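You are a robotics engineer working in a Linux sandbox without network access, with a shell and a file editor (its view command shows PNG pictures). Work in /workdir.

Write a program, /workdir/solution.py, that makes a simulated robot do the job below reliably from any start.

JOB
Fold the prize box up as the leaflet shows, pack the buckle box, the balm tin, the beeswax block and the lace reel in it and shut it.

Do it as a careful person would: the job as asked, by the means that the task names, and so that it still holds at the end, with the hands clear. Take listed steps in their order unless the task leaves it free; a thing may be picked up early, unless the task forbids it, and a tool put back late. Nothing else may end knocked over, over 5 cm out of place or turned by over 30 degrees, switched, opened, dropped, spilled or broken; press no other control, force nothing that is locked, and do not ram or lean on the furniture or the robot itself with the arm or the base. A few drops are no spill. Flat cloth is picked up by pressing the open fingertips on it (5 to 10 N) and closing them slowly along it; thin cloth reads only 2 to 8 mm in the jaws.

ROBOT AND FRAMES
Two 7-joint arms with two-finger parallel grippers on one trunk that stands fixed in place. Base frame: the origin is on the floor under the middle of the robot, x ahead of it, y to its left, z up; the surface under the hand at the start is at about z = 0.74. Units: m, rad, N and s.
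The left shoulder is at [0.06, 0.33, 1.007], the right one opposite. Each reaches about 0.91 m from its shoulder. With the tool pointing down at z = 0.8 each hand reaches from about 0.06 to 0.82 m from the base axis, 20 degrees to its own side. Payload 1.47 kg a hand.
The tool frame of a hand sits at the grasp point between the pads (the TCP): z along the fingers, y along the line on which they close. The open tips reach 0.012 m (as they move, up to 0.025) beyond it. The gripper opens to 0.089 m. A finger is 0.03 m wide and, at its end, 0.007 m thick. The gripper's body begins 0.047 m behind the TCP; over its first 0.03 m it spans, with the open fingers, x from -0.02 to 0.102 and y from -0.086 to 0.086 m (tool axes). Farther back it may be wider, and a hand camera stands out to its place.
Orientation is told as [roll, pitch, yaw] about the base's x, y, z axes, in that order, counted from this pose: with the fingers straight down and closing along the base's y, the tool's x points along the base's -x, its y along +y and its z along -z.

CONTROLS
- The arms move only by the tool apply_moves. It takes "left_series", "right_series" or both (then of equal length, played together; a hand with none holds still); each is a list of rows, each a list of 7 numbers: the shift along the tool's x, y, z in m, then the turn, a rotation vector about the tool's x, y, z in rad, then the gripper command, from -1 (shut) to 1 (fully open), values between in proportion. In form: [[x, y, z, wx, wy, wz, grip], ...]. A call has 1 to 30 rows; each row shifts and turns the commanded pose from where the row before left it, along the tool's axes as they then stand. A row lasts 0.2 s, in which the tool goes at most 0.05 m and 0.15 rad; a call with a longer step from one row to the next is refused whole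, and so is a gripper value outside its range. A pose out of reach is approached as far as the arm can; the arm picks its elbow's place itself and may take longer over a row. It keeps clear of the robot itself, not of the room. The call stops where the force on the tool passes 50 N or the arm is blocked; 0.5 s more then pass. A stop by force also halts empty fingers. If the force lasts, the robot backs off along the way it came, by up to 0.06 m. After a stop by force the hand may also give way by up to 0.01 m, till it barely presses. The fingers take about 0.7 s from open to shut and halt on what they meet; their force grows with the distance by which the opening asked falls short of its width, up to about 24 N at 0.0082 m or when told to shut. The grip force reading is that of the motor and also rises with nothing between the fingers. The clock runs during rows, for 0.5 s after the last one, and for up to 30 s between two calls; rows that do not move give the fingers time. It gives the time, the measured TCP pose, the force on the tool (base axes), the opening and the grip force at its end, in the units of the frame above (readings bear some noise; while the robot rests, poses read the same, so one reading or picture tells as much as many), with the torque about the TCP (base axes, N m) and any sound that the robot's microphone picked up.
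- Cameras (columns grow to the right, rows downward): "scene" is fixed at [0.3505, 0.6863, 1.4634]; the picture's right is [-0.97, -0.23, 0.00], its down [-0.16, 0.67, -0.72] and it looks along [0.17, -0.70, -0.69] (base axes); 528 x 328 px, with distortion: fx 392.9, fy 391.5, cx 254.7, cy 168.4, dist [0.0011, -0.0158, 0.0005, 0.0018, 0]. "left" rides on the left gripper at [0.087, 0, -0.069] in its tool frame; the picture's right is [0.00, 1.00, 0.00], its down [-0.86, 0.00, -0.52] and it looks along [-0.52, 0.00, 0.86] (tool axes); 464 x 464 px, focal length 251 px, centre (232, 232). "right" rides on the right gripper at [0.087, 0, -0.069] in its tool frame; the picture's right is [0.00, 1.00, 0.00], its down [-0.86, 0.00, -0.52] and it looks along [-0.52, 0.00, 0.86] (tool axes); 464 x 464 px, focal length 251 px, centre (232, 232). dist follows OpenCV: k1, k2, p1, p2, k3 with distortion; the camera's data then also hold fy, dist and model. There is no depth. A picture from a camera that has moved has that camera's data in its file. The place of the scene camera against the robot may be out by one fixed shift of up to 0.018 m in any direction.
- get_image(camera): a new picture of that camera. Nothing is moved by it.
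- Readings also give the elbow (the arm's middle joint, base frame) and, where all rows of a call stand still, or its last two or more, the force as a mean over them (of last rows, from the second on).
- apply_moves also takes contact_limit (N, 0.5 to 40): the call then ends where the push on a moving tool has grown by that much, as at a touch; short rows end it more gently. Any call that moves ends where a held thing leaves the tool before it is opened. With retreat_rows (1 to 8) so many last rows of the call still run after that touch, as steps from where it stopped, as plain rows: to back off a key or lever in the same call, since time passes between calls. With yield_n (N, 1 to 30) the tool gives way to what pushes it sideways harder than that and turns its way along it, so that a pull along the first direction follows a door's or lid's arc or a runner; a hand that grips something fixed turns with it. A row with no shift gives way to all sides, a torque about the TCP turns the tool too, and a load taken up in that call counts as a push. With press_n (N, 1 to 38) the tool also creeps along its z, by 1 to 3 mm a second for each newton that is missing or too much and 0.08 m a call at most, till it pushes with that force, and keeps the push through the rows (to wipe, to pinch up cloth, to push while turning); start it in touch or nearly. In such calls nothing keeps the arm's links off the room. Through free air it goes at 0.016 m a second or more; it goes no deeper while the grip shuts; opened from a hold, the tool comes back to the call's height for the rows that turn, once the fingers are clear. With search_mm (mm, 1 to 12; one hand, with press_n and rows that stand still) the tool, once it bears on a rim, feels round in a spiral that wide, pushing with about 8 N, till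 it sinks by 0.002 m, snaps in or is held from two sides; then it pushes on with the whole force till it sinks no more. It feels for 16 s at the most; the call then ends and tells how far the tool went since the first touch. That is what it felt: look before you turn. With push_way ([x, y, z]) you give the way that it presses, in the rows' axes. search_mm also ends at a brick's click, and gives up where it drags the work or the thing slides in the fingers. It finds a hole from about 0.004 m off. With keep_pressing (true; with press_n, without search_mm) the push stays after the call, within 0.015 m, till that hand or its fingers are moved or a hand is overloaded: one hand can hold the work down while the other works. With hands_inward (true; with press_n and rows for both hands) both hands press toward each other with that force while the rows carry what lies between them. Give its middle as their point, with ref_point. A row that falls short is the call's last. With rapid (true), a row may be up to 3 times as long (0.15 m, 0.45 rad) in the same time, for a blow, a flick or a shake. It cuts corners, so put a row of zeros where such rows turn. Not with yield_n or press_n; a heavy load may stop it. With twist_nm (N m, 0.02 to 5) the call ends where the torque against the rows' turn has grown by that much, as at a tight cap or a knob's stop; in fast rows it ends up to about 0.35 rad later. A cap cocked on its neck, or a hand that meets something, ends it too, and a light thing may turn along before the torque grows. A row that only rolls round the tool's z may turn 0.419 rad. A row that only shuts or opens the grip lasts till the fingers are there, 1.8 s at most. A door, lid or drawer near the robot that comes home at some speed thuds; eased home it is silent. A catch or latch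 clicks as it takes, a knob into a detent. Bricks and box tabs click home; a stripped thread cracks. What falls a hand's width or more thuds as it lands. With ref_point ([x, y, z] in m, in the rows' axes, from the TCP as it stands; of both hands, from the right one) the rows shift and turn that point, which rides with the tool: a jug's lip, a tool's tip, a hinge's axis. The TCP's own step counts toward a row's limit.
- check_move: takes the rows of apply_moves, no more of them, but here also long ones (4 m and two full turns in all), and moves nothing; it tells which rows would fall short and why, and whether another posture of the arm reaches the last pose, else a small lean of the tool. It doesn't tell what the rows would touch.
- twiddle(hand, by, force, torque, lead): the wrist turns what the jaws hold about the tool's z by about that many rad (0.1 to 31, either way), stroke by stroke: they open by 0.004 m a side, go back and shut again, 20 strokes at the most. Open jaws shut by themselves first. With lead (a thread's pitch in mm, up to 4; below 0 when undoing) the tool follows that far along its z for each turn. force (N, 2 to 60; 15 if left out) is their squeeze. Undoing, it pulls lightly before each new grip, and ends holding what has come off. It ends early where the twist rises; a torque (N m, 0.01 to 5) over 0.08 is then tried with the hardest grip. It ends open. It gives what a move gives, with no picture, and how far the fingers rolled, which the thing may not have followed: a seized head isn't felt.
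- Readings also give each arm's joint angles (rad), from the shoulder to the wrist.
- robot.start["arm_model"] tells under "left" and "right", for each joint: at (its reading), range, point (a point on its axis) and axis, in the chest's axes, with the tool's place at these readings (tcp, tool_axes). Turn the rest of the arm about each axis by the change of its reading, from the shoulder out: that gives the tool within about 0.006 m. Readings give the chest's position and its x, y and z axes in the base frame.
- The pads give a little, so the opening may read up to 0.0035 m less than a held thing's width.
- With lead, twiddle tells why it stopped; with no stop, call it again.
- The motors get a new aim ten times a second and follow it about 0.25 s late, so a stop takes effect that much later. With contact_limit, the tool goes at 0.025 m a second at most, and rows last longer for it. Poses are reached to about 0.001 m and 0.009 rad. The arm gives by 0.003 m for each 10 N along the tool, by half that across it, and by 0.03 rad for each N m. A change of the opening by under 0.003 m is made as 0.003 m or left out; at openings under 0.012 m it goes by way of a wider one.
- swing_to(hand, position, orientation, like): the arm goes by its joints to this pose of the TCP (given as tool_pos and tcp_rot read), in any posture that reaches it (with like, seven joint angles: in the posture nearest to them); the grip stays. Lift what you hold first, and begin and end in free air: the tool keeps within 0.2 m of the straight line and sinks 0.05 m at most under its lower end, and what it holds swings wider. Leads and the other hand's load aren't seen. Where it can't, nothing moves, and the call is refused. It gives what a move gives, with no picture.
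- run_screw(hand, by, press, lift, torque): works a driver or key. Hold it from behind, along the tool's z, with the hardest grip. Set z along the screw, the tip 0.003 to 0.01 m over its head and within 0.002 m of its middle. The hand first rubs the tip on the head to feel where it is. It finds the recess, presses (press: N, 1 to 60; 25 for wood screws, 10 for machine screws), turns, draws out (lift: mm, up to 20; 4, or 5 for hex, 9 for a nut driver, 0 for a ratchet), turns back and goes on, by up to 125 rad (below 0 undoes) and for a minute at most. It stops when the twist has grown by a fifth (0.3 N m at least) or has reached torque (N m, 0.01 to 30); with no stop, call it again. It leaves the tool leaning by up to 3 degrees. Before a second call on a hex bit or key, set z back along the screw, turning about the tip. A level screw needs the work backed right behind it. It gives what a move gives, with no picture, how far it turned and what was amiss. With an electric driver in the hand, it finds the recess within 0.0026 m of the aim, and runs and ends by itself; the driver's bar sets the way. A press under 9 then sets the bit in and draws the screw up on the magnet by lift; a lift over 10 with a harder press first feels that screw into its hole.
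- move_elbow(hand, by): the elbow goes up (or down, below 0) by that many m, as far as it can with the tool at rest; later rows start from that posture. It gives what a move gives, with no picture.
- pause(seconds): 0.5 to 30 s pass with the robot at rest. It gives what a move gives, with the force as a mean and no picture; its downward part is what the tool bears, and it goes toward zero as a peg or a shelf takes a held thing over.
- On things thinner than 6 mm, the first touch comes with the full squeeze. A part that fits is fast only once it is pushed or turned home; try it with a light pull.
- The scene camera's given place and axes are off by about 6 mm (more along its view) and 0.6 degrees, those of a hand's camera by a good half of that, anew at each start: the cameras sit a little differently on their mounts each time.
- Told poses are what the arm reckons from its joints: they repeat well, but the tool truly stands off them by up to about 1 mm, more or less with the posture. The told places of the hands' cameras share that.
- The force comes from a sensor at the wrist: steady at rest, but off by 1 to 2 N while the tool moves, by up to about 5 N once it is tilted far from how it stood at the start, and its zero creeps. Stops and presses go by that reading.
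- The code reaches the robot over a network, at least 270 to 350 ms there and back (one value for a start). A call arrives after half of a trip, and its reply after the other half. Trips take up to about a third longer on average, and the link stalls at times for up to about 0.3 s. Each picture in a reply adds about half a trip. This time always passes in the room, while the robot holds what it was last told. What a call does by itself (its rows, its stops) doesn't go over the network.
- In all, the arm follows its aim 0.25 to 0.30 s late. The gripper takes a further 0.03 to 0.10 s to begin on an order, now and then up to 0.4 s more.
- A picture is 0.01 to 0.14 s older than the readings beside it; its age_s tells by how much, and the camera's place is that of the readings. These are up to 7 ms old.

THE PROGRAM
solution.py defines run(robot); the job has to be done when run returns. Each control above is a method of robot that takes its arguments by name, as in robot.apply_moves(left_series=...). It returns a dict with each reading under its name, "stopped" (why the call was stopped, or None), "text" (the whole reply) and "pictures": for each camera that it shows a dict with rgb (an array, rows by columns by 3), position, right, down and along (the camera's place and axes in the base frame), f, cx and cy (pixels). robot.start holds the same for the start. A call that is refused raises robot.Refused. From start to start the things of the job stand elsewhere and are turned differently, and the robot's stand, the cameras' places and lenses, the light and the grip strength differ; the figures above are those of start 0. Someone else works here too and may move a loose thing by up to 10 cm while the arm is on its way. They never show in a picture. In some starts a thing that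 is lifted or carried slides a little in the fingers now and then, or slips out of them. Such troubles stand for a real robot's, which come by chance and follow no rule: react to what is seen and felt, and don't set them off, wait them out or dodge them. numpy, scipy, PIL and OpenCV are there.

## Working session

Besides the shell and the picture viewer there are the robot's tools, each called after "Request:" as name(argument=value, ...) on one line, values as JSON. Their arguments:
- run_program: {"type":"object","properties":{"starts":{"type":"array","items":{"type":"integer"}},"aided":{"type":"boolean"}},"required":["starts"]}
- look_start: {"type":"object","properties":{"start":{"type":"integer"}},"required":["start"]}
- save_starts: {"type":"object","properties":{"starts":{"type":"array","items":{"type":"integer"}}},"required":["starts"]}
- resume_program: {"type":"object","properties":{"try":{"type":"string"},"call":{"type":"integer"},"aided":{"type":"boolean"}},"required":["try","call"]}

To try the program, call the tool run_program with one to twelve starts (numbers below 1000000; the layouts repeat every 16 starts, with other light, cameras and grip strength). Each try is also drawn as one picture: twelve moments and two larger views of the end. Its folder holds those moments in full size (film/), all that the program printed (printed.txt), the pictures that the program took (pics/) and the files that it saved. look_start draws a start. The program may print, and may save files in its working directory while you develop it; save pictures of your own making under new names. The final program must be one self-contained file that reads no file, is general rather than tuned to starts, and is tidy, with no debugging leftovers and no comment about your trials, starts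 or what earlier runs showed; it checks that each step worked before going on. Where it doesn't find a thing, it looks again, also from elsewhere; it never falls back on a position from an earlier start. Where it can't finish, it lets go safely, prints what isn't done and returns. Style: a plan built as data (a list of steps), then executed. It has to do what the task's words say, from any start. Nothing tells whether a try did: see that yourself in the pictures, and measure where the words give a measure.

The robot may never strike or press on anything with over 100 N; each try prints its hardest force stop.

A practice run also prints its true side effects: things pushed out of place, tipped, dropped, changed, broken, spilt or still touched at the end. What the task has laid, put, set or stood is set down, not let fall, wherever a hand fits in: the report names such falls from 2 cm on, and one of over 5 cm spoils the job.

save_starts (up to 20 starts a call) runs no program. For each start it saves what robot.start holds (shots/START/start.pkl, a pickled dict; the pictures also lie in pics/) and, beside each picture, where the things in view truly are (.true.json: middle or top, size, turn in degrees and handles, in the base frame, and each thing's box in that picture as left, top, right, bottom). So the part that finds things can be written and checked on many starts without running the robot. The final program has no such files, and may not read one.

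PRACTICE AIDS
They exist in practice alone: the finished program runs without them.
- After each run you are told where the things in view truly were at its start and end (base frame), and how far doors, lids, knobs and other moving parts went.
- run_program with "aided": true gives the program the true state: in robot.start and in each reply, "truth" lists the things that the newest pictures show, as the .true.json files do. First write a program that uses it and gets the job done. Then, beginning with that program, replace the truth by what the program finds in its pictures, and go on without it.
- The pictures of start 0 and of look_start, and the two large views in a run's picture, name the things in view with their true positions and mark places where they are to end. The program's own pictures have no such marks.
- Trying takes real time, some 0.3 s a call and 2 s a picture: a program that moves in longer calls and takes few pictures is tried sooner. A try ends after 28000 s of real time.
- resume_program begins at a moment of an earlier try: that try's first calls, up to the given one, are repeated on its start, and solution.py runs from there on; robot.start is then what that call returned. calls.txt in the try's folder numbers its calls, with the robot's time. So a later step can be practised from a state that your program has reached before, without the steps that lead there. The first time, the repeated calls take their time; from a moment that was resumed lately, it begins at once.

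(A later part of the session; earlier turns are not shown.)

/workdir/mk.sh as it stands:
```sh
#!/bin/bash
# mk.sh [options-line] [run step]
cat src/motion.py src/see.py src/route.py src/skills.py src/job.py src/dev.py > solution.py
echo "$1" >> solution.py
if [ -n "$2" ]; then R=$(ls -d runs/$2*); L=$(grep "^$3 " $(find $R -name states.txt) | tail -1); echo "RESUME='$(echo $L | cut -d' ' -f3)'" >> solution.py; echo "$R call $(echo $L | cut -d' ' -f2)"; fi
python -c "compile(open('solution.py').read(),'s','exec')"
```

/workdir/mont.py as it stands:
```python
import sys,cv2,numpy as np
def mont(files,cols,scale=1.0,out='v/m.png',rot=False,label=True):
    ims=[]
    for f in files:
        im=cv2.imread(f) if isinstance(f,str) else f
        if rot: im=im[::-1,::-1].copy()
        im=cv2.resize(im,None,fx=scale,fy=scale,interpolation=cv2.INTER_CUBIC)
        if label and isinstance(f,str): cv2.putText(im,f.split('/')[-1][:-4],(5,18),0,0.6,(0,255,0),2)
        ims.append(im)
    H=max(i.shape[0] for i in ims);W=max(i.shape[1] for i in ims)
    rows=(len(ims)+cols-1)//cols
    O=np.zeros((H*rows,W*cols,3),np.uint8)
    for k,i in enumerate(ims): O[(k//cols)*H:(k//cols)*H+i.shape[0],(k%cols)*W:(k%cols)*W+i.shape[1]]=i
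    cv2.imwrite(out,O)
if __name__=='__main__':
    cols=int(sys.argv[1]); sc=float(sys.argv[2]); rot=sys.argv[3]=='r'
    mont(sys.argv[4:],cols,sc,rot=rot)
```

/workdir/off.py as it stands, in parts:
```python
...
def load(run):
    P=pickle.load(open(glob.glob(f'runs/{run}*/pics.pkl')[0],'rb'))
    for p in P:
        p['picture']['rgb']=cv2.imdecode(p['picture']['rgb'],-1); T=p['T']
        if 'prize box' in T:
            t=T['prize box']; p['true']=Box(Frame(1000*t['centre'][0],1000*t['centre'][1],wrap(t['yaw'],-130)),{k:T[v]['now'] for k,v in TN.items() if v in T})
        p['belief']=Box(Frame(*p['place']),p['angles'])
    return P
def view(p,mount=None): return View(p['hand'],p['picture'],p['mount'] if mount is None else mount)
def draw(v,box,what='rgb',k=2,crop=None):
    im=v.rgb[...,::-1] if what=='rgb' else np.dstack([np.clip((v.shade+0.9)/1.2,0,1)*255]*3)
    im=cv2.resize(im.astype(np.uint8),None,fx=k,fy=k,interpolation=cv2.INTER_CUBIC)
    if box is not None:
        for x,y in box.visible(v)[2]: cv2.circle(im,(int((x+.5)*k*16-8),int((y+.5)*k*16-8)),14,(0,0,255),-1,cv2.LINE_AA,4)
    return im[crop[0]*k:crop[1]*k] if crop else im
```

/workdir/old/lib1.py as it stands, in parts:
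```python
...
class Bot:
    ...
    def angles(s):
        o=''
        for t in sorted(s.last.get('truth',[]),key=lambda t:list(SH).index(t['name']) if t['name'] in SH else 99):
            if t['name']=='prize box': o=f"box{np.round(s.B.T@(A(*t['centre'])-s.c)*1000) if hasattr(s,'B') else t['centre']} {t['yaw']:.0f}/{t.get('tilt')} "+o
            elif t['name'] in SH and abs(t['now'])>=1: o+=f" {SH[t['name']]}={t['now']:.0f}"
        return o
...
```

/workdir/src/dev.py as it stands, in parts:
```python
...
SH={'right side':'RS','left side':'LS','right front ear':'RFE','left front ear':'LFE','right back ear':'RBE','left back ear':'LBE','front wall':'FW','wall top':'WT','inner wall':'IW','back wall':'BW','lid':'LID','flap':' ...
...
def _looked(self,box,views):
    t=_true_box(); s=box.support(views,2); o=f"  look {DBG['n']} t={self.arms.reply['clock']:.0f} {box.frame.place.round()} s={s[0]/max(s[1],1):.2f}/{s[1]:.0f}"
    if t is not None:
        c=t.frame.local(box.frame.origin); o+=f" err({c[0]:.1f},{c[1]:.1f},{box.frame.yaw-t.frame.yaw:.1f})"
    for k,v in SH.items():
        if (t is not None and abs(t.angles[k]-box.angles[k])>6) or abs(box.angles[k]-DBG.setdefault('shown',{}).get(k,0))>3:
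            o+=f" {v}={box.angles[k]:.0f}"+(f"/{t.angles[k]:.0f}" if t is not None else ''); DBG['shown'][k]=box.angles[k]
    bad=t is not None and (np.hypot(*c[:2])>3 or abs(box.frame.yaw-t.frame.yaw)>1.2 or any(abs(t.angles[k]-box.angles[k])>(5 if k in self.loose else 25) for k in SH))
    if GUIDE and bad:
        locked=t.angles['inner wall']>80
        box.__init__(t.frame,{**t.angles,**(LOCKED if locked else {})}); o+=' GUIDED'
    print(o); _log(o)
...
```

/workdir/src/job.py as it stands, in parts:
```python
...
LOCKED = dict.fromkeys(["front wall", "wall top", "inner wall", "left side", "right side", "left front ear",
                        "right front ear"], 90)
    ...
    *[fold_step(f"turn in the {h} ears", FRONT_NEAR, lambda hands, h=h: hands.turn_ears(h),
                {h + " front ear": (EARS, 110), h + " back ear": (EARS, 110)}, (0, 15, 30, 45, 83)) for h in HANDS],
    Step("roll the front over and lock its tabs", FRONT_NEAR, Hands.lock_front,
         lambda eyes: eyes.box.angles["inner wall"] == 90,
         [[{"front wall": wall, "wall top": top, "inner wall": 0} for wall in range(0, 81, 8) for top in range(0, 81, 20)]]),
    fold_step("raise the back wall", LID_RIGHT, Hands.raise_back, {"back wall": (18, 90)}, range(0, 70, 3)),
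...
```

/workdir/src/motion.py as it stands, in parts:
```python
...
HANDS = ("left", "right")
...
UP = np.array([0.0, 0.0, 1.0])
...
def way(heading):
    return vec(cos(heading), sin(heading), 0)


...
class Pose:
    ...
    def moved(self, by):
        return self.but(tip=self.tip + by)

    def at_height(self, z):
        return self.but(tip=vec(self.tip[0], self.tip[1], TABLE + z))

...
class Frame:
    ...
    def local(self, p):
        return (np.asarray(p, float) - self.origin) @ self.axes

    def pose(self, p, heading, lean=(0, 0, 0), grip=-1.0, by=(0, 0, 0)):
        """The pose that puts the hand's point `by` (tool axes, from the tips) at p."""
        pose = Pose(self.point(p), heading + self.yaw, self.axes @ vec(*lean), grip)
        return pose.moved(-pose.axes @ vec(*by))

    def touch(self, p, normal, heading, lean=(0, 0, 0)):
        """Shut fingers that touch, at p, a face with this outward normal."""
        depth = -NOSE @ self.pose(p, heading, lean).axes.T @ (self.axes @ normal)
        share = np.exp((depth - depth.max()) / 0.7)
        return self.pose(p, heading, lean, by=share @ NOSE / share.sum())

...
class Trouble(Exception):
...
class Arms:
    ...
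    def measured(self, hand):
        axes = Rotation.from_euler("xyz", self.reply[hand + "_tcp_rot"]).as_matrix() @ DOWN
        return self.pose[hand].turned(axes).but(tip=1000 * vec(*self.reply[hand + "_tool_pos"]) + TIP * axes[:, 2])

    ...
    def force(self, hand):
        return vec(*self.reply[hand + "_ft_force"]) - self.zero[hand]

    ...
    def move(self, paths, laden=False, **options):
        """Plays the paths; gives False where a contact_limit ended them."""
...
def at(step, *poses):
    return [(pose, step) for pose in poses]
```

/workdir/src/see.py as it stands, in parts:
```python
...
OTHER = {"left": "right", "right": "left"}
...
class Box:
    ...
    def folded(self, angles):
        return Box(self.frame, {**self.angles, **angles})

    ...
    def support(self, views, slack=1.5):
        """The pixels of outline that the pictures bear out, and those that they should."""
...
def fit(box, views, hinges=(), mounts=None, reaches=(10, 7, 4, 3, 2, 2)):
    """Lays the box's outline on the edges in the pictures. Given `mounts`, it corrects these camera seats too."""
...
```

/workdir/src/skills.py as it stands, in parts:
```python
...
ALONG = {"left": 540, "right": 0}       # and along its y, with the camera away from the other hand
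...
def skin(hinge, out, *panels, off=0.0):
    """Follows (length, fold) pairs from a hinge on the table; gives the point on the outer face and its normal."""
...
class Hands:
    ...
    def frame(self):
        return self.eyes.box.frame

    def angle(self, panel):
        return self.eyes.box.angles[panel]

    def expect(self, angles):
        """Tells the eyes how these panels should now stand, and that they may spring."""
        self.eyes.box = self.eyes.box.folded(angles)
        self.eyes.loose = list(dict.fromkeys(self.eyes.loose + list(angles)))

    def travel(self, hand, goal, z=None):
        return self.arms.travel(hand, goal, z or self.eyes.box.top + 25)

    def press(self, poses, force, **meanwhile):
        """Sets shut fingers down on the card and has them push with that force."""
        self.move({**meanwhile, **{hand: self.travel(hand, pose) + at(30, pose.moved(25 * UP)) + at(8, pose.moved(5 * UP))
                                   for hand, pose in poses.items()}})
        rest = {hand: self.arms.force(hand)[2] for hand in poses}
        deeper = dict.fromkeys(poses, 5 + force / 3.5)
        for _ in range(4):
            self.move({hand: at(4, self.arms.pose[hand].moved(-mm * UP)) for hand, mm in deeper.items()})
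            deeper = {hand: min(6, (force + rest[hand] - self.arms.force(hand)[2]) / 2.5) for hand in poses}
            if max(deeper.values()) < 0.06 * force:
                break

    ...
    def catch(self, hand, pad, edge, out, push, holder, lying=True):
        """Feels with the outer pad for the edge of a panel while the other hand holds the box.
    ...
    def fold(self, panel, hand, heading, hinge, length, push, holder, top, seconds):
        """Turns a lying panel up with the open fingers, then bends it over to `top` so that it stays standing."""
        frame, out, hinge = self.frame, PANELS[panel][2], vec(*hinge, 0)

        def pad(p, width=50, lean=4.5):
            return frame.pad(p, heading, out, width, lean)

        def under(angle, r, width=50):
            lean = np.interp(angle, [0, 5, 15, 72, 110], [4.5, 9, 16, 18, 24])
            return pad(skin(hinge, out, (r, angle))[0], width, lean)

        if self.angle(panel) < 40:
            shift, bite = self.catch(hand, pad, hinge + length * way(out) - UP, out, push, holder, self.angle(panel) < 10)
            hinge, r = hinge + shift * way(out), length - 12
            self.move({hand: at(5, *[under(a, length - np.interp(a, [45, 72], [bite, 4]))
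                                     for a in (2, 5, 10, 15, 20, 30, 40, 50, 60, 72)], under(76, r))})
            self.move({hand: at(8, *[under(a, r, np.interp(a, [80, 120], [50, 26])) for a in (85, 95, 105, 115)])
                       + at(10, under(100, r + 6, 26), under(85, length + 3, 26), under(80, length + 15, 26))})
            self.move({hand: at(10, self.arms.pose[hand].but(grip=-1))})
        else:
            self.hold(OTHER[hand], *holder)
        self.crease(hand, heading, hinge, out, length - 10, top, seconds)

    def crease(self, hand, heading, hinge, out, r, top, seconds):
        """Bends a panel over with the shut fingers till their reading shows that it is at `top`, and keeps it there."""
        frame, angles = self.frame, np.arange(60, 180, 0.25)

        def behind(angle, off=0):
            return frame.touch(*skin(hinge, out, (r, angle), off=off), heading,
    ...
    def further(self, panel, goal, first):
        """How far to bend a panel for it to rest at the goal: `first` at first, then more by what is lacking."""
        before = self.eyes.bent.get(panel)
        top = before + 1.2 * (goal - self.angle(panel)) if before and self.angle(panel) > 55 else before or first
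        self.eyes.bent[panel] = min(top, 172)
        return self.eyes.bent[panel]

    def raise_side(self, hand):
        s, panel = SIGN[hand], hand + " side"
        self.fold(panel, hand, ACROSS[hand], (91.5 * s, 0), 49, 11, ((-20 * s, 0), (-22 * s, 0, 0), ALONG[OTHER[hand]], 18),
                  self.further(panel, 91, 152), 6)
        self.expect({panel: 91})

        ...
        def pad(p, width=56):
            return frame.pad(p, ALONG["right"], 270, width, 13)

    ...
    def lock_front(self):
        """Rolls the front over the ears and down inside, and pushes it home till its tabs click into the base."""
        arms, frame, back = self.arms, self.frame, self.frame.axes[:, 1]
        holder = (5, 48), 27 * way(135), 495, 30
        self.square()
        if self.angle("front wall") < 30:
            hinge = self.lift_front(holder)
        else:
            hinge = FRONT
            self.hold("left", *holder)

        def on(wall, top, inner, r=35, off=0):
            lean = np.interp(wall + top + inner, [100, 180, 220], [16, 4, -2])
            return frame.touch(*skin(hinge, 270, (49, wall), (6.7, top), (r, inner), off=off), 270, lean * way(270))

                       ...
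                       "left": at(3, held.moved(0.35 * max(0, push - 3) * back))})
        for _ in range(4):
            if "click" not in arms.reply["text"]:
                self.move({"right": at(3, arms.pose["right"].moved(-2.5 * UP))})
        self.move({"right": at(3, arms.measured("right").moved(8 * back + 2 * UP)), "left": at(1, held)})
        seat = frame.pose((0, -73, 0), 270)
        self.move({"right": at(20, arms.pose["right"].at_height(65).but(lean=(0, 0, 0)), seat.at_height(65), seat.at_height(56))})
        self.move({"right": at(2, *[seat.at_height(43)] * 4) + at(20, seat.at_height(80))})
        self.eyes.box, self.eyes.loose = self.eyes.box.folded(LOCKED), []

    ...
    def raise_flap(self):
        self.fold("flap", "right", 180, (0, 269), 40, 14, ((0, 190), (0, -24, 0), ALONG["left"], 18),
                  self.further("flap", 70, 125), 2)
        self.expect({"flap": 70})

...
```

View /workdir/v/m.png

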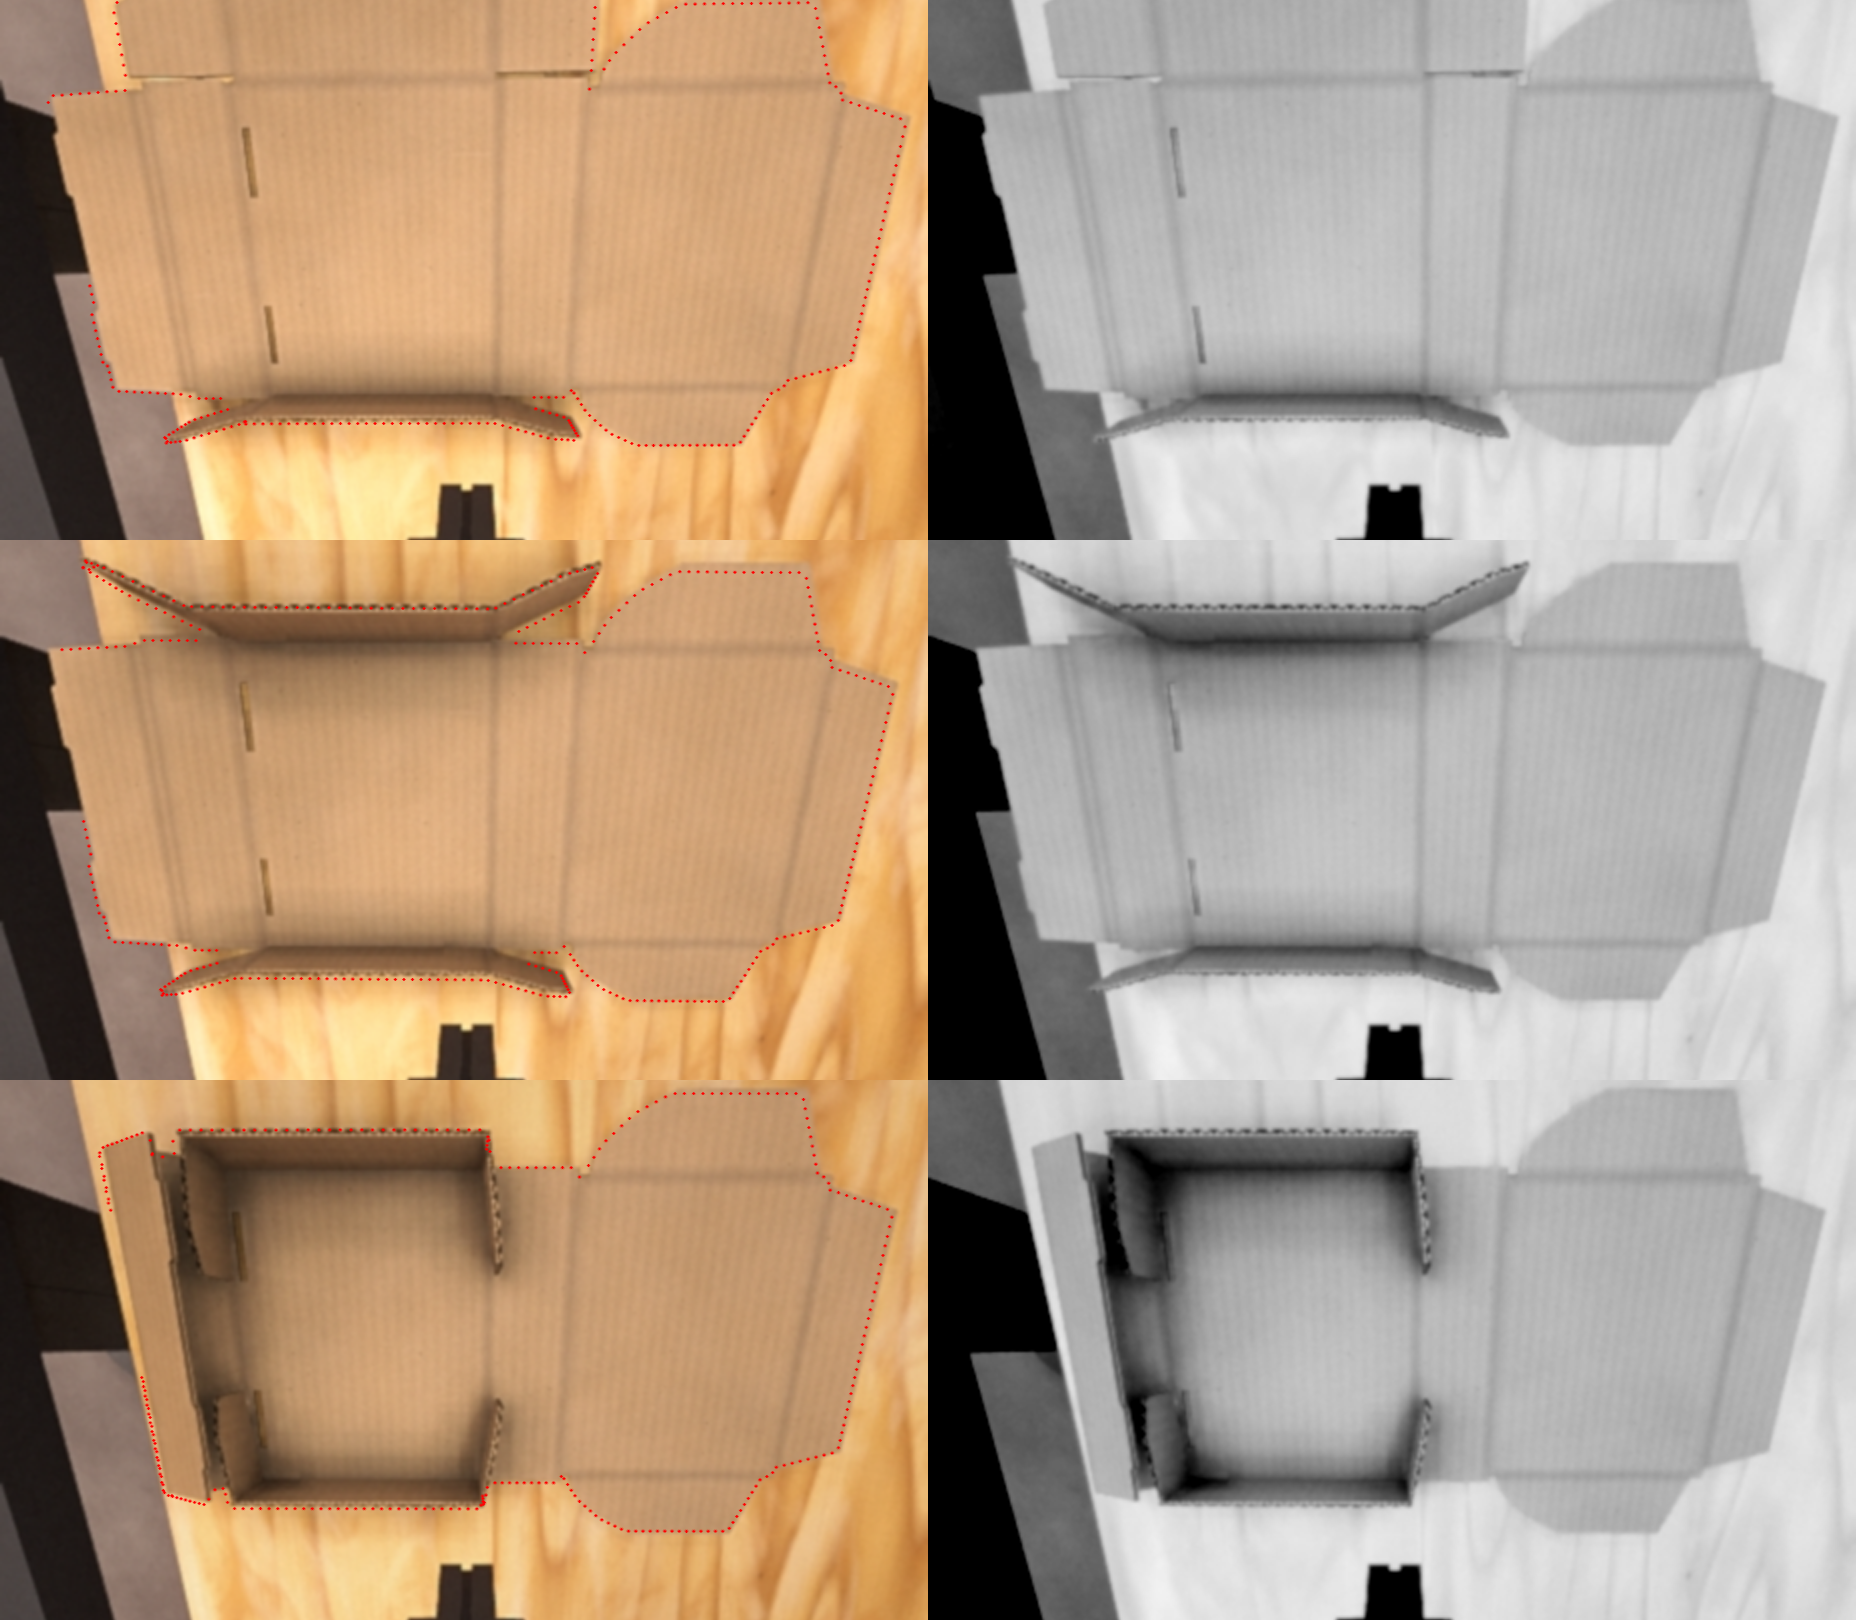

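```bash
cd /workdir; python - <<'E'
exec(open('off.py').read())
P=load('048')
def err(b,t): return np.r_[t.frame.local(b.frame.origin)[:2],b.frame.yaw-t.frame.yaw]
print('mount',P[9]['mount'])
for name,m in (('zero',np.zeros(6)),('cal',P[9]['mount'])):
    for i in (5,7,8,9,10,13,14):
        v=view(P[i],m); t=P[i]['true']; b=fit(t,[v]); print(name,i,err(b,t),end=' | ')
    print()
vs=[view(P[i],np.zeros(6)) for i in (6,7,8)]; t=P[7]['true']; M={h:np.zeros(6) for h in HANDS}
for k in range(2):
    b=fit(t,vs,mounts=M,reaches=(12,10,7,4,3,2,2)); print(err(b,t),M,[np.array(b.support([v],1)) for v in vs])
mont([draw(v,b,'rgb',2,(0,330)) for v in vs[1:]],2,1,label=False)
E
```

```text
mount [-0.5 -0.3  0.3  0.1 -0.2 -0. ]
zero 5 [-0.8  4.5 -0.3] | zero 7 [-0.6  4.3 -0.2] | zero 8 [-1.7  0.5 -0.5] | zero 9 [-0.3  4.2  0.2] | zero 10 [-0.8  3.7  0.2] | zero 13 [-1.1  4.   0.2] | zero 14 [-1.2  3.6  0.3] | 
cal 5 [-1.3  2.3 -0.4] | cal 7 [-1.2  2.2 -0.3] | cal 8 [-1.3  2.2 -0.5] | cal 9 [-0.9  2.   0.2] | cal 10 [-1.3  1.7  0.2] | cal 13 [-1.6  1.8  0.3] | cal 14 [-1.7  1.5  0.2] | 
[-1.2  2.2 -0.4] {'left': array([ 0.4,  1.5, -1. , -0. ,  0.3,  0.1]), 'right': array([-0.5, -0.3,  0.3,  0. , -0.2, -0. ])} [array([ 686. , 1188.9]), array([ 992.7, 1173.4]), array([ 993.7, 1195.4])]
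[-1.2  2.2 -0.4] {'left': array([ 0.5,  1.4, -1. , -0. ,  0.3,  0.1]), 'right': array([-0.5, -0.4,  0.2,  0. , -0.2, -0. ])} [array([ 686.4, 1188.9]), array([ 992.7, 1173.4]), array([ 993.2, 1195.4])]
```

View /workdir/v/m.png

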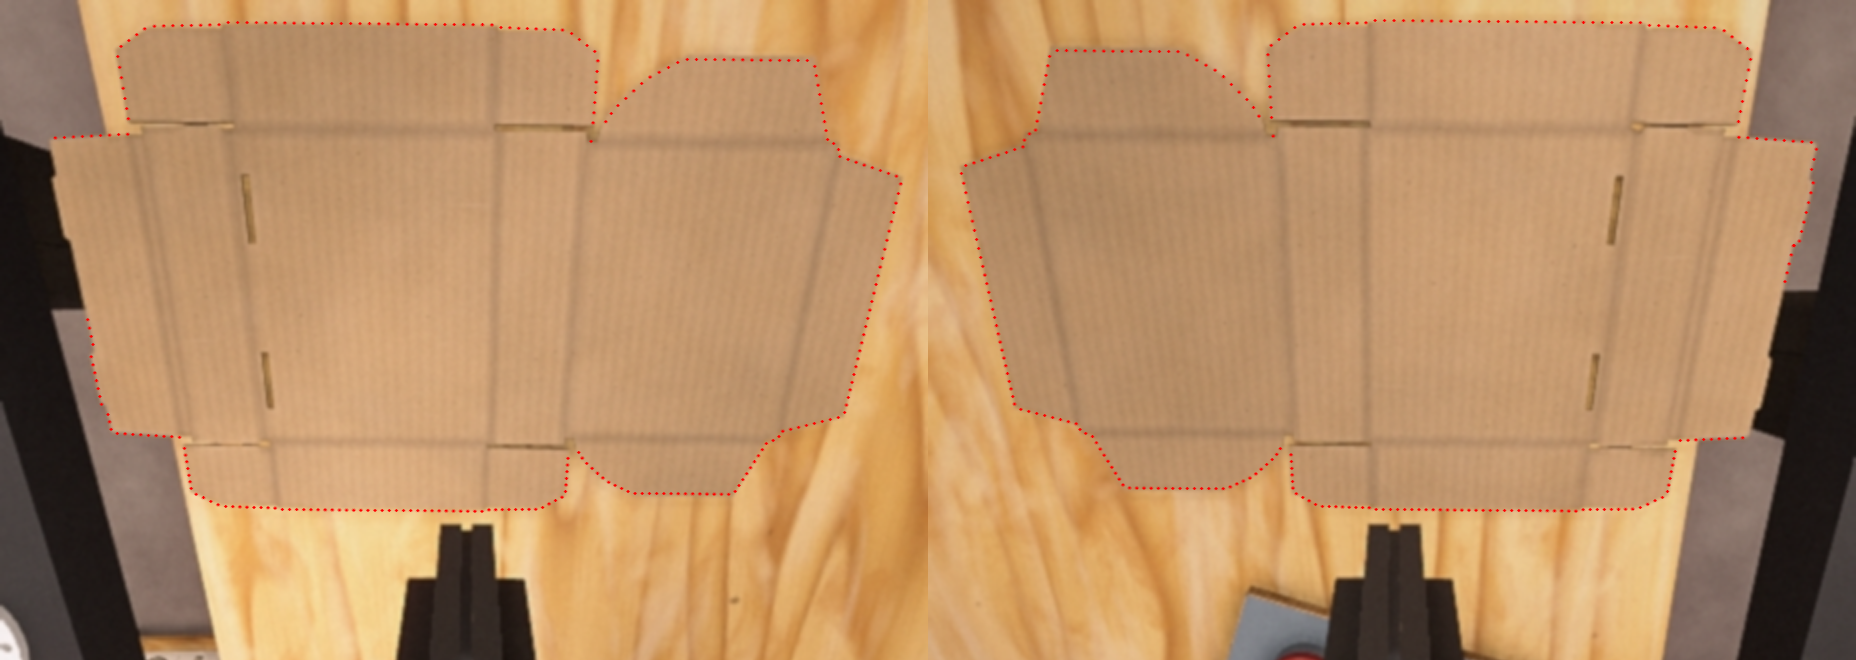

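```bash
cd /workdir; python - <<'E'
s=open('src/skills.py').read()
a=s.index("        def under(angle, r, width=50):"); b=s.index("            self.move({hand: at(8, *[under(a, r, np.interp")
s=s[:a]+'''        def under(angle, r, width=50):
            return pad(skin(hinge, out, (r, angle))[0], width, np.interp(angle, [30, 72, 110], [4.5, 18, 24]))

        def arc(end):
            return at(5, *[under(a, length - np.interp(a, [50, 72], [bite, 4])) for a in np.linspace(5, end, 9)])

        if self.angle(panel) < 40:
            edge = hinge + length * way(out) - UP
            shift, bite = self.catch(hand, pad, edge, out, push, holder, self.angle(panel) < 10)
            hinge, edge, r = hinge + shift * way(out), edge + shift * way(out), length - 12
            for _ in range(3):      # a first lift by friction leaves the edge high enough to get under it
                self.move({hand: arc(50) + at(8, under(36, length + 5), pad(edge + 6 * way(out) + 6 * UP))
                           + at(3, pad(edge + 3 * way(out)), pad(edge - bite * way(out)))})
                self.move({hand: arc(72)})
                if np.linalg.norm(self.arms.force(hand)) > 2:
                    break
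                bite += 1.5
            else:
                raise Trouble("the " + panel + " slips off the finger")
            self.move({hand: at(5, under(78, r))})
'''+s[b:]
s=s.replace('''ALONG[OTHER[hand]], 18),
                  self.further(panel, 91, 152), 6)
        self.expect({panel: 91})''','''ALONG[OTHER[hand]], 24),
                  self.further(panel, 91, 152), 6)
        self.expect({panel: 91, hand + " front ear": -20, hand + " back ear": -20})''')
s=s.replace("ALONG[OTHER[hand]], 18)","ALONG[OTHER[hand]], 24)").replace('ALONG["left"], 18)','ALONG["left"], 24)')
s=s.replace('''holder = (5, 48), 27 * way(135), 495, 30''','''holder = (22, 48), 27 * way(135), 495, 34''')
s=s.replace('''frame.touch(*skin(hinge, 270, (49, wall), (6.7, top), (r, inner), off=off), 270, lean * way(270))''','''frame.touch(*skin((33, hinge[1]), 270, (49, wall), (6.7, top), (r, inner), off=off), 270, lean * way(270))''')
a=s.index('''        for _ in range(4):
            if "click" not in'''); b=s.index('''        self.eyes.box, self.eyes.loose = self.eyes.box.folded(LOCKED)''')
s=s[:a]+'''        self.move({"right": at(2, arms.pose["right"].at_height(-3)), "left": at(1, arms.pose["left"])})
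        self.move({"right": at(3, arms.measured("right").at_height(-1).moved(-4 * back)), "left": at(1, held)})
        seat = frame.touch((-68, frame.local(arms.measured("right").tip)[1] - 19.5, 53), UP, ALONG["left"], (-28, 0, 0))
        self.move({"left": self.travel("left", seat.moved(100 * back), 85) + at(30, seat.at_height(85), seat.moved(14 * UP))
                   + at(4, seat.moved(-3 * UP))})
        for _ in range(6):
            if arms.force("left")[2] < 28:
                self.move({"left": at(3, arms.pose["left"].moved(-3 * UP))})
        self.move({"left": at(8, seat.at_height(85)), "right": at(2, arms.measured("right").moved(8 * back + 3 * UP))})
'''+s[b:]
open('src/skills.py','w').write(s)
s=open('src/job.py').read()
s=s.replace("(0, 15, 30, 45, 83))","(-20, 0, 15, 30, 45, 83))")
s=s.replace('''[[{"front wall": wall, "wall top": top, "inner wall": 0} for wall in range(0, 81, 8) for top in range(0, 81, 20)]]),''','''[[{"front wall": wall, "wall top": top, "inner wall": inner} for wall in range(0, 73, 8)
           for top, inner in ((0, 0), (25, 0), (55, 5), (30, 60))]]),''')
open('src/job.py','w').write(s)
s=open('src/dev.py').read()
s=s.replace("np.hypot(*c[:2])>3 or abs(box.frame.yaw-t.frame.yaw)>1.2 or any(abs(t.angles[k]-box.angles[k])>(5 if k in self.loose else 25) for k in SH)","np.hypot(*c[:2])>6 or abs(box.frame.yaw-t.frame.yaw)>2 or any(abs(t.angles[k]-box.angles[k])>(8 if k in self.loose and 'ear' not in k else 40) for k in SH)")
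open('src/dev.py','w').write(s)
E
bash mk.sh "GUIDE=True"
```

```text
(no output)
```

Request:
run_program(starts=[16,17,22], aided=true)

```text
start 16: the program ran to its end; ended at 876 s after 327 calls; force stops 0; side effects: none; picture: runs/049_start16/film.png
truly, at the start (base frame, m): prize box middle [0.533, -0.099, 0.741], turned -129.0 degrees; buckle box middle [0.447, 0.22, 0.762], turned 69.0 degrees; prize box inside top [0.534, -0.1, 0.743], turned -129.0 degrees; balm tin middle [0.55, 0.18, 0.762], turned 69.0 degrees; beeswax block middle [0.586, 0.273, 0.761], turned 69.0 degrees; lace reel middle [0.483, 0.313, 0.762], turned 69.0 degrees; small prize board middle [0.512, 0.248, 0.746], turned 69.0 degrees; prize box right side middle [0.459, -0.189, 0.741], turned to 0.0 degrees (shut 90.0, open 0.0); prize box right front ear middle [0.38, -0.124, 0.741], turned to -0.0 degrees (shut 90.0, open 0.0); prize box front wall middle [0.454, -0.035, 0.741], turned to -0.0 degrees (shut 90.0, open 0.0); prize box wall top middle [0.433, -0.018, 0.741], turned to -0.0 degrees (shut 90.0, open 0.0); prize box inner wall middle [0.411, 0.0, 0.741], turned to -0.0 degrees (shut 90.0, open 0.0); prize box right back ear middle [0.537, -0.253, 0.741], turned to 0.0 degrees (shut 90.0, open 0.0); prize box back wall middle [0.611, -0.163, 0.741], turned to -0.0 degrees (shut 90.0, open 0.0); prize box left side middle [0.606, -0.009, 0.741], turned to 0.0 degrees (shut 90.0, open 0.0); prize box left front ear middle [0.527, 0.055, 0.741], turned to -0.0 degrees (shut 90.0, open 0.0)
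truly, at the end (base frame, m): prize box middle [0.414, -0.089, 0.741], turned 180.0 degrees; buckle box middle [0.449, -0.065, 0.753], turned -180.0 degrees; prize box inside top [0.414, -0.091, 0.743], turned 180.0 degrees; balm tin middle [0.459, -0.115, 0.753], turned 170.0 degrees; beeswax block middle [0.586, 0.273, 0.761], turned 69.0 degrees; lace reel middle [0.483, 0.313, 0.762], turned 69.0 degrees; prize box left side middle [0.506, -0.089, 0.766], turned to 89.0 degrees (shut 90.0, open 0.0); prize box left back ear middle [0.479, -0.165, 0.766], turned to 84.3 degrees (shut 90.0, open 0.0); prize box wall top middle [0.415, -0.015, 0.791], turned to 85.7 degrees (shut 90.0, open 0.0); prize box left lid wing middle [0.5, -0.251, 0.832], turned to 92.1 degrees (shut 90.0, open 0.0); prize box left front ear middle [0.477, -0.016, 0.767], turned to 89.6 degrees (shut 90.0, open 0.0); prize box inner wall middle [0.415, -0.019, 0.767], turned to 93.4 degrees (shut 90.0, open 0.0); prize box back wall middle [0.414, -0.186, 0.756], turned to 35.8 degrees (shut 90.0, open 0.0); prize box front wall middle [0.415, -0.012, 0.766], turned to 89.4 degrees (shut 90.0, open 0.0); prize box lid middle [0.414, -0.26, 0.816], turned to 3.9 degrees (shut 90.0, open 0.0); prize box right back ear middle [0.349, -0.165, 0.766], turned to 84.3 degrees (shut 90.0, open 0.0)
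truly, parts that move: prize box right side turns from 90 (shut) to 0 (open) degrees: 0 at the start, 0 to 152.2 on the way, 89 at the end; prize box right front ear turns from 90 (shut) to 0 (open) degrees: -0 at the start, -50.4 to 143.4 on the way, 89.6 at the end; prize box front wall turns from 90 (shut) to 0 (open) degrees: -0 at the start, -0 to 90.7 on the way, 89.4 at the end; prize box wall top turns from 90 (shut) to 0 (open) degrees: -0 at the start, -0.3 to 98.1 on the way, 85.7 at the end; prize box inner wall turns from 90 (shut) to 0 (open) degrees: -0 at the start, -0.8 to 108.9 on the way, 93.4 at the end; prize box right back ear turns from 90 (shut) to 0 (open) degrees: 0 at the start, -50.3 to 142.4 on the way, 84.3 at the end; prize box back wall turns from 90 (shut) to 0 (open) degrees: -0 at the start, -0 to 38.3 on the way, 35.8 at the end; prize box left side turns from 90 (shut) to 0 (open) degrees: 0 at the start, 0 to 152.5 on the way, 89 at the end
 RFE=90/90 LFE=90/90 FW=90/89 WT=90/84 IW=90/95 GUIDED
[5] raise the back wall (call 136)
  look 142 t=390 [ 413.  -87. -180.] s=0.99/1262 err(-2.4,-2.1,-0.1)
  look 160 t=440 [ 414.  -94. -181.] s=0.81/960 err(-2.5,5.8,-0.7) BW=46/34 GUIDED
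[6] lay the lid back (call 160)
  look 168 t=469 [ 414.  -95. -180.] s=0.71/1043 err(-2.7,6.7,-0.5) BW=17/3 LID=4/1 GUIDED
[7] fold up the right wing (call 168)
  look 174 t=486 [421. -85. -91.] s=0.71/1240 err(-1.5,8.9,-0.6) BW=1/3 GUIDED
fold up the right wing: no edge was felt
  look 187 t=512 [421. -85. -90.] s=0.72/1230 err(-1.1,9.2,-0.4) RW=100/1 GUIDED
fold up the right wing: no edge was felt
  look 200 t=539 [421. -84. -90.] s=0.70/1215 err(-1.9,9.3,-0.3) RW=100/1 GUIDED
  look 226 t=603 [422. -82. -91.] s=0.78/1217 err(-1.0,10.0,-0.6) RW=94/93 GUIDED
[8] fold up the left wing (call 226)
  look 251 t=672 [422. -83. -91.] s=0.92/1269 err(-1.2,9.5,0.3) LID=0/0 RW=89/93 LW=104/92 GUIDED
[9] fold up the flap (call 251)
  look 257 t=691 [ 413.  -94. -181.] s=0.92/1193 err(-2.9,5.9,-0.7) LW=88/92 GUIDED
  look 279 t=745 [ 414.  -94. -181.] s=0.91/1227 err(-2.7,6.0,-0.6) BW=8/6 FL=86/73 RW=93/93 LW=92/92 GUIDED
[10] raise the lid (call 279)
  look 295 t=791 [ 415.  -95. -180.] s=0.88/1046 err(-2.5,6.2,-0.5) BW=37/36 FL=73/73 RW=87/93 GUIDED
[11] pack the buckle box (call 295)
  look 307 t=818 [ 415.  -95. -181.] s=0.86/1025 err(-2.8,6.1,-0.6) BW=40/36 LID=4/4 RW=93/93 GUIDED
[12] pack the balm tin (call 307)
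   ! set_down 836.3 left hand out of reach, approached as far as the arm can: row 15 (row 15: joint 1 at its end (1 is at the shoulder); short by 0.011 m and 0.052 rad)
pack the balm tin: the left hand did not reach its place
   ! go 843.8 left hand out of reach, approached as far as the arm can: row 1 (row 1: joint 1 at its end (1 is at the shoulder); short by 0.024 m and 0.0 rad)
pack the balm tin: the left hand did not reach its place
   ! go 851.3 left hand out of reach, approached as far as the arm can: row 1 (row 1: joint 1 at its end (1 is at the shoulder); short by 0.007 m and 0.0 rad)
pack the balm tin: the left hand did not reach its place
pack the balm tin: row 1 steps farther than a row can; nothing moved
   ! go 875.5 left hand out of reach, approached as far as the arm can: row 1 (row 1: joint 1 at its end (1 is at the shoulder); short by 0.009 m and 0.0 rad)
pack the balm tin: the left hand did not reach its place
Not done: pack the balm tin; pack the beeswax block; pack the lace reel; shut the lid

start 17: the program ran to its end; ended at 966 s after 362 calls; force stops 0; side effects: none; picture: runs/049_start17/film.png
truly, at the start (base frame, m): prize box middle [0.475, -0.101, 0.741], turned -73.0 degrees; buckle box middle [0.593, 0.257, 0.762], turned -73.0 degrees; prize box inside top [0.477, -0.1, 0.743], turned -73.0 degrees; balm tin middle [0.488, 0.224, 0.762], turned -73.0 degrees; beeswax block middle [0.518, 0.129, 0.761], turned -73.0 degrees; lace reel middle [0.623, 0.162, 0.762], turned -73.0 degrees; prize box front wall middle [0.378, -0.131, 0.741], turned to -0.0 degrees (shut 90.0, open 0.0); prize box wall top middle [0.352, -0.139, 0.741], turned to -0.0 degrees (shut 90.0, open 0.0); prize box right side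 middle [0.51, -0.212, 0.741], turned to 0.0 degrees (shut 90.0, open 0.0); prize box inner wall middle [0.326, -0.147, 0.741], turned to -0.0 degrees (shut 90.0, open 0.0); prize box right front ear middle [0.412, -0.242, 0.741], turned to -0.0 degrees (shut 90.0, open 0.0); prize box left side middle [0.441, 0.01, 0.741], turned to 0.0 degrees (shut 90.0, open 0.0); prize box back wall middle [0.572, -0.071, 0.741], turned to -0.0 degrees (shut 90.0, open 0.0); prize box left front ear middle [0.343, -0.021, 0.741], turned to -0.0 degrees (shut 90.0, open 0.0); prize box right back ear middle [0.606, -0.182, 0.741], turned to 0.0 degrees (shut 90.0, open 0.0); prize box left back ear middle [0.537, 0.04, 0.741], turned to 0.0 degrees (shut 90.0, open 0.0)
truly, at the end (base frame, m): prize box middle [0.444, -0.104, 0.741], turned 180.0 degrees; buckle box middle [0.593, 0.257, 0.762], turned -73.0 degrees; prize box inside top [0.444, -0.105, 0.743], turned 180.0 degrees; balm tin middle [0.488, 0.224, 0.762], turned -73.0 degrees; beeswax block middle [0.518, 0.129, 0.761], turned -73.0 degrees; lace reel middle [0.623, 0.162, 0.762], turned -73.0 degrees; prize box right lid wing middle [0.358, -0.268, 0.819], turned to 93.0 degrees (shut 90.0, open 0.0); prize box lid flap middle [0.444, -0.321, 0.871], turned to 72.6 degrees (shut 90.0, open 0.0); prize box right back ear middle [0.38, -0.179, 0.766], turned to 84.9 degrees (shut 90.0, open 0.0); prize box lid middle [0.444, -0.279, 0.803], turned to 30.7 degrees (shut 90.0, open 0.0); prize box right side middle [0.353, -0.103, 0.766], turned to 89.3 degrees (shut 90.0, open 0.0); prize box wall top middle [0.445, -0.03, 0.791], turned to 88.9 degrees (shut 90.0, open 0.0); small prize board middle [0.56, 0.194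, 0.746], turned -73.0 degrees; prize box back wall middle [0.444, -0.204, 0.747], turned to 13.8 degrees (shut 90.0, open 0.0); prize box left lid wing middle [0.53, -0.268, 0.819], turned to 94.1 degrees (shut 90.0, open 0.0); prize box right front ear middle [0.382, -0.03, 0.766], turned to 89.6 degrees (shut 90.0, open 0.0)
truly, parts that move: prize box front wall turns from 90 (shut) to 0 (open) degrees: -0 at the start, -0 to 90.6 on the way, 89.4 at the end; prize box wall top turns from 90 (shut) to 0 (open) degrees: -0 at the start, -0.6 to 98 on the way, 88.9 at the end; prize box right side turns from 90 (shut) to 0 (open) degrees: 0 at the start, 0 to 155.4 on the way, 89.3 at the end; prize box inner wall turns from 90 (shut) to 0 (open) degrees: -0 at the start, -1.2 to 100.8 on the way, 90.3 at the end; prize box right front ear turns from 90 (shut) to 0 (open) degrees: -0 at the start, -61.1 to 142.3 on the way, 89.6 at the end; prize box left side turns from 90 (shut) to 0 (open) degrees: 0 at the start, 0 to 154.6 on the way, 89.7 at the end; prize box back wall turns from 90 (shut) to 0 (open) degrees: -0 at the start, -0 to 38.2 on the way, 13.8 at the end; prize box left front ear turns from 90 (shut) to 0 (open) degrees: -0 at the start, -58.6 to 148.4 on the way, 89.6 at the end
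e (call 45)
  look 68 t=174 [ 459. -125.  -83.] s=0.85/1650 err(-1.8,-0.2,-0.6) LS=93/92 LFE=-27/-32 LBE=-32/-32
[2] turn in the left ears (call 68)
  look 81 t=219 [ 460. -125.  -83.] s=0.85/1293 err(-2.2,-0.1,-0.5) LS=89/88 LFE=85/84 LBE=85/86
[3] turn in the right ears (call 81)
  look 94 t=262 [ 459. -126.  -83.] s=0.86/1094 err(-1.1,-0.4,0.4) RS=89/87 RFE=84/81 LFE=88/84 RBE=48/82
turn in the right ears: not done yet
  look 103 t=292 [ 460. -126.  -83.] s=0.86/1112 err(-0.9,-0.6,0.3) RBE=84/85 LBE=88/86
[4] roll the front over and lock its tabs (call 103)
   ! lock_front 371.7 heard: click, click
  look 147 t=391 [ 460. -128.  -83.] s=0.99/1263 err(-0.4,-0.8,0.0) RFE=90/90 FW=90/89 WT=90/93 IW=90/86
[5] raise the back wall (call 147)
  look 153 t=409 [ 442. -102. -180.] s=0.98/1186 err(0.3,-2.0,0.2)
  look 171 t=456 [ 442. -109. -180.] s=0.85/888 err(0.4,6.8,0.0) BW=43/35 GUIDED
[6] lay the lid back (call 171)
  look 179 t=485 [ 442. -109. -180.] s=0.82/893 err(0.1,6.7,-0.0) BW=33/4 GUIDED
[7] fold up the right wing (call 179)
  look 185 t=502 [ 449. -103.  -90.] s=0.71/1244 err(-0.8,7.3,-0.3) BW=3/5 GUIDED
  look 212 t=566 [ 449. -101.  -90.] s=0.75/1237 err(-0.9,8.2,-0.4) RW=96/93 GUIDED
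[8] fold up the left wing (call 212)
fold up the left wing: no edge was felt
  look 225 t=597 [ 449. -101.  -91.] s=0.78/1213 err(-1.0,7.2,-0.5) RW=91/93 LW=100/0 GUIDED
  look 251 t=666 [ 450. -103.  -91.] s=0.90/1185 err(-1.1,8.1,-0.7) LW=97/94 GUIDED
[9] fold up the flap (call 251)
  look 257 t=683 [ 441. -110. -180.] s=0.92/1194 err(0.6,6.2,-0.3) LW=89/94 GUIDED
  look 280 t=738 [ 442. -110. -180.] s=0.92/1229 err(0.5,7.2,-0.1) BW=8/8 FL=87/73 LW=94/94 GUIDED
[10] raise the lid (call 280)
  look 297 t=783 [ 443. -110. -180.] s=0.92/1017 err(0.0,6.7,-0.2) LID=0/30 FL=80/73 RW=80/93 LW=98/94 GUIDED
raise the lid: not done yet
  look 313 t=828 [ 444. -110. -180.] s=0.88/1116 err(0.5,6.8,-0.2) BW=23/14 LID=30/31 FL=73/73 RW=98/93 GUIDED
raise the lid: not done yet
  look 329 t=874 [ 443. -110. -180.] s=0.85/1095 err(-0.2,7.2,-0.3) BW=10/14 RW=84/93 LW=86/94 GUIDED
raise the lid: not done yet
  look 345 t=919 [ 444. -109. -180.] s=0.81/1087 err(0.4,6.4,-0.3) BW=17/14 RW=92/93 LW=94/94 GUIDED
raise the lid: not done yet
  look 362 t=966 [ 444. -110. -180.] s=0.86/1064 err(-0.4,6.3,-0.2) BW=11/14 RW=85/93 LW=87/94 GUIDED
raise the lid: not done yet
Not done: raise the lid; pack the buckle box; pack the balm tin; pack the beeswax block; pack the lace reel; shut the lid

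start 22: the program ran to its end; ended at 65 s after 23 calls; force stops 0; side effects: none; picture: runs/049_start22/film.png
truly, at the start (base frame, m): prize box middle [0.367, -0.328, 0.741], turned -153.0 degrees; buckle box middle [0.571, 0.062, 0.762], turned -118.0 degrees; prize box inside top [0.368, -0.33, 0.743], turned -153.0 degrees; balm tin middle [0.474, 0.115, 0.762], turned -118.0 degrees; beeswax block middle [0.427, 0.027, 0.761], turned -118.0 degrees; lace reel middle [0.524, -0.026, 0.762], turned -118.0 degrees; prize box left side middle [0.47, -0.275, 0.741], turned to 0.0 degrees (shut 90.0, open 0.0); prize box left back ear middle [0.516, -0.365, 0.741], turned to 0.0 degrees (shut 90.0, open 0.0); prize box back wall middle [0.414, -0.418, 0.741], turned to -0.0 degrees (shut 90.0, open 0.0); prize box left lid wing middle [0.553, -0.458, 0.741], turned to 0.0 degrees (shut 90.0, open 0.0); prize box lid middle [0.458, -0.504, 0.741], turned to 0.0 degrees (shut 90.0, open 0.0); prize box left front ear middle [0.423, -0.184, 0.741], turned to -0.0 degrees (shut 90.0, open 0.0); prize box front wall middle [0.321, -0.238, 0.741], turned to -0.0 degrees (shut 90.0, open 0.0); prize box right back ear middle [0.311, -0.471, 0.741], turned to 0.0 degrees (shut 90.0, open 0.0); prize box right side middle [0.264, -0.382, 0.741], turned to 0.0 degrees (shut 90.0, open 0.0); prize box wall top middle [0.308, -0.214, 0.741], turned to -0.0 degrees (shut 90.0, open 0.0)
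truly, at the end (base frame, m): prize box middle [0.371, -0.313, 0.741], turned -116.0 degrees; buckle box middle [0.571, 0.062, 0.762], turned -118.0 degrees; prize box inside top [0.373, -0.314, 0.743], turned -116.0 degrees; balm tin middle [0.474, 0.115, 0.762], turned -118.0 degrees; beeswax block middle [0.427, 0.027, 0.761], turned -118.0 degrees; lace reel middle [0.524, -0.026, 0.762], turned -118.0 degrees; prize box right lid wing middle [0.505, -0.495, 0.742], turned to 0.1 degrees (shut 90.0, open 0.0); prize box front wall middle [0.28, -0.269, 0.742], turned to 0.0 degrees (shut 90.0, open 0.0); prize box lid flap middle [0.631, -0.439, 0.742], turned to 0.0 degrees (shut 90.0, open 0.0); prize box wall top middle [0.255, -0.257, 0.742], turned to -0.0 degrees (shut 90.0, open 0.0); prize box left side middle [0.421, -0.208, 0.742], turned to 0.0 degrees (shut 90.0, open 0.0); prize box back wall middle [0.462, -0.357, 0.742], turned to 0.0 degrees (shut 90.0, open 0.0); prize box right side middle [0.32, -0.418, 0.742], turned to 0.0 degrees (shut 90.0, open 0.0); prize box lid middle [0.549, -0.399, 0.741], turned to -0.0 degrees (shut 90.0, open 0.0); prize box left front ear middle [0.329, -0.164, 0.742], turned to 0.0 degrees (shut 90.0, open 0.0); prize box inner wall middle [0.23, -0.245, 0.742], turned to -0.0 degrees (shut 90.0, open 0.0)
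truly, parts that move: prize box left side turns from 90 (shut) to 0 (open) degrees: 0 at the start, 0 to 0 on the way, 0 at the end; prize box left back ear turns from 90 (shut) to 0 (open) degrees: 0 at the start, 0 to 0 on the way, 0 at the end; prize box back wall turns from 90 (shut) to 0 (open) degrees: -0 at the start, -0 to -0 on the way, 0 at the end; prize box left lid wing turns from 90 (shut) to 0 (open) degrees: 0 at the start, 0 to 0.1 on the way, 0.1 at the end; prize box lid turns from 90 (shut) to 0 (open) degrees: 0 at the start, 0 to 0 on the way, -0 at the end; prize box left front ear turns from 90 (shut) to 0 (open) degrees: -0 at the start, -0 to -0 on the way, 0 at the end; prize box front wall turns from 90 (shut) to 0 (open) degrees: -0 at the start, -0 to -0 on the way, 0 at the end; prize box right back ear turns from 90 (shut) to 0 (open) degrees: 0 at the start, 0 to 0.1 on the way, 0.1 at the end
[0] fold up the right side (call 0)
   ! go 30.6 left hand out of reach, approached as far as the arm can: row 5 (row 5: the arm would meet the other arm; short by 0.018 m and 0.0 rad)
fold up the right side: the left hand did not reach its place
fold up the right side: row 1 steps farther than a row can; nothing moved
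   ! go 48.2 left hand out of reach, approached as far as the arm can: row 1 (row 1: the arm would meet the other arm; short by 0.01 m and 0.0 rad)
fold up the right side: the left hand did not reach its place
fold up the right side: row 1 steps farther than a row can; nothing moved
   ! let_go 64.4 right hand out of reach, approached as far as the arm can: row 5 (row 5: the arm would meet the other arm; short by 0.003 m and 0.07 rad)
fold up the right side: the right hand did not reach its place
Not done: fold up the right side; fold up the left side; turn in the left ears; turn in the right ears; roll the front over and lock its tabs; raise the back wall; lay the lid back; fold up the right wing; fold up the left wing; fold up the flap; raise the lid; pack the buckle box; pack the balm tin; pack the beeswax block; pack the lace reel; shut the lid
```

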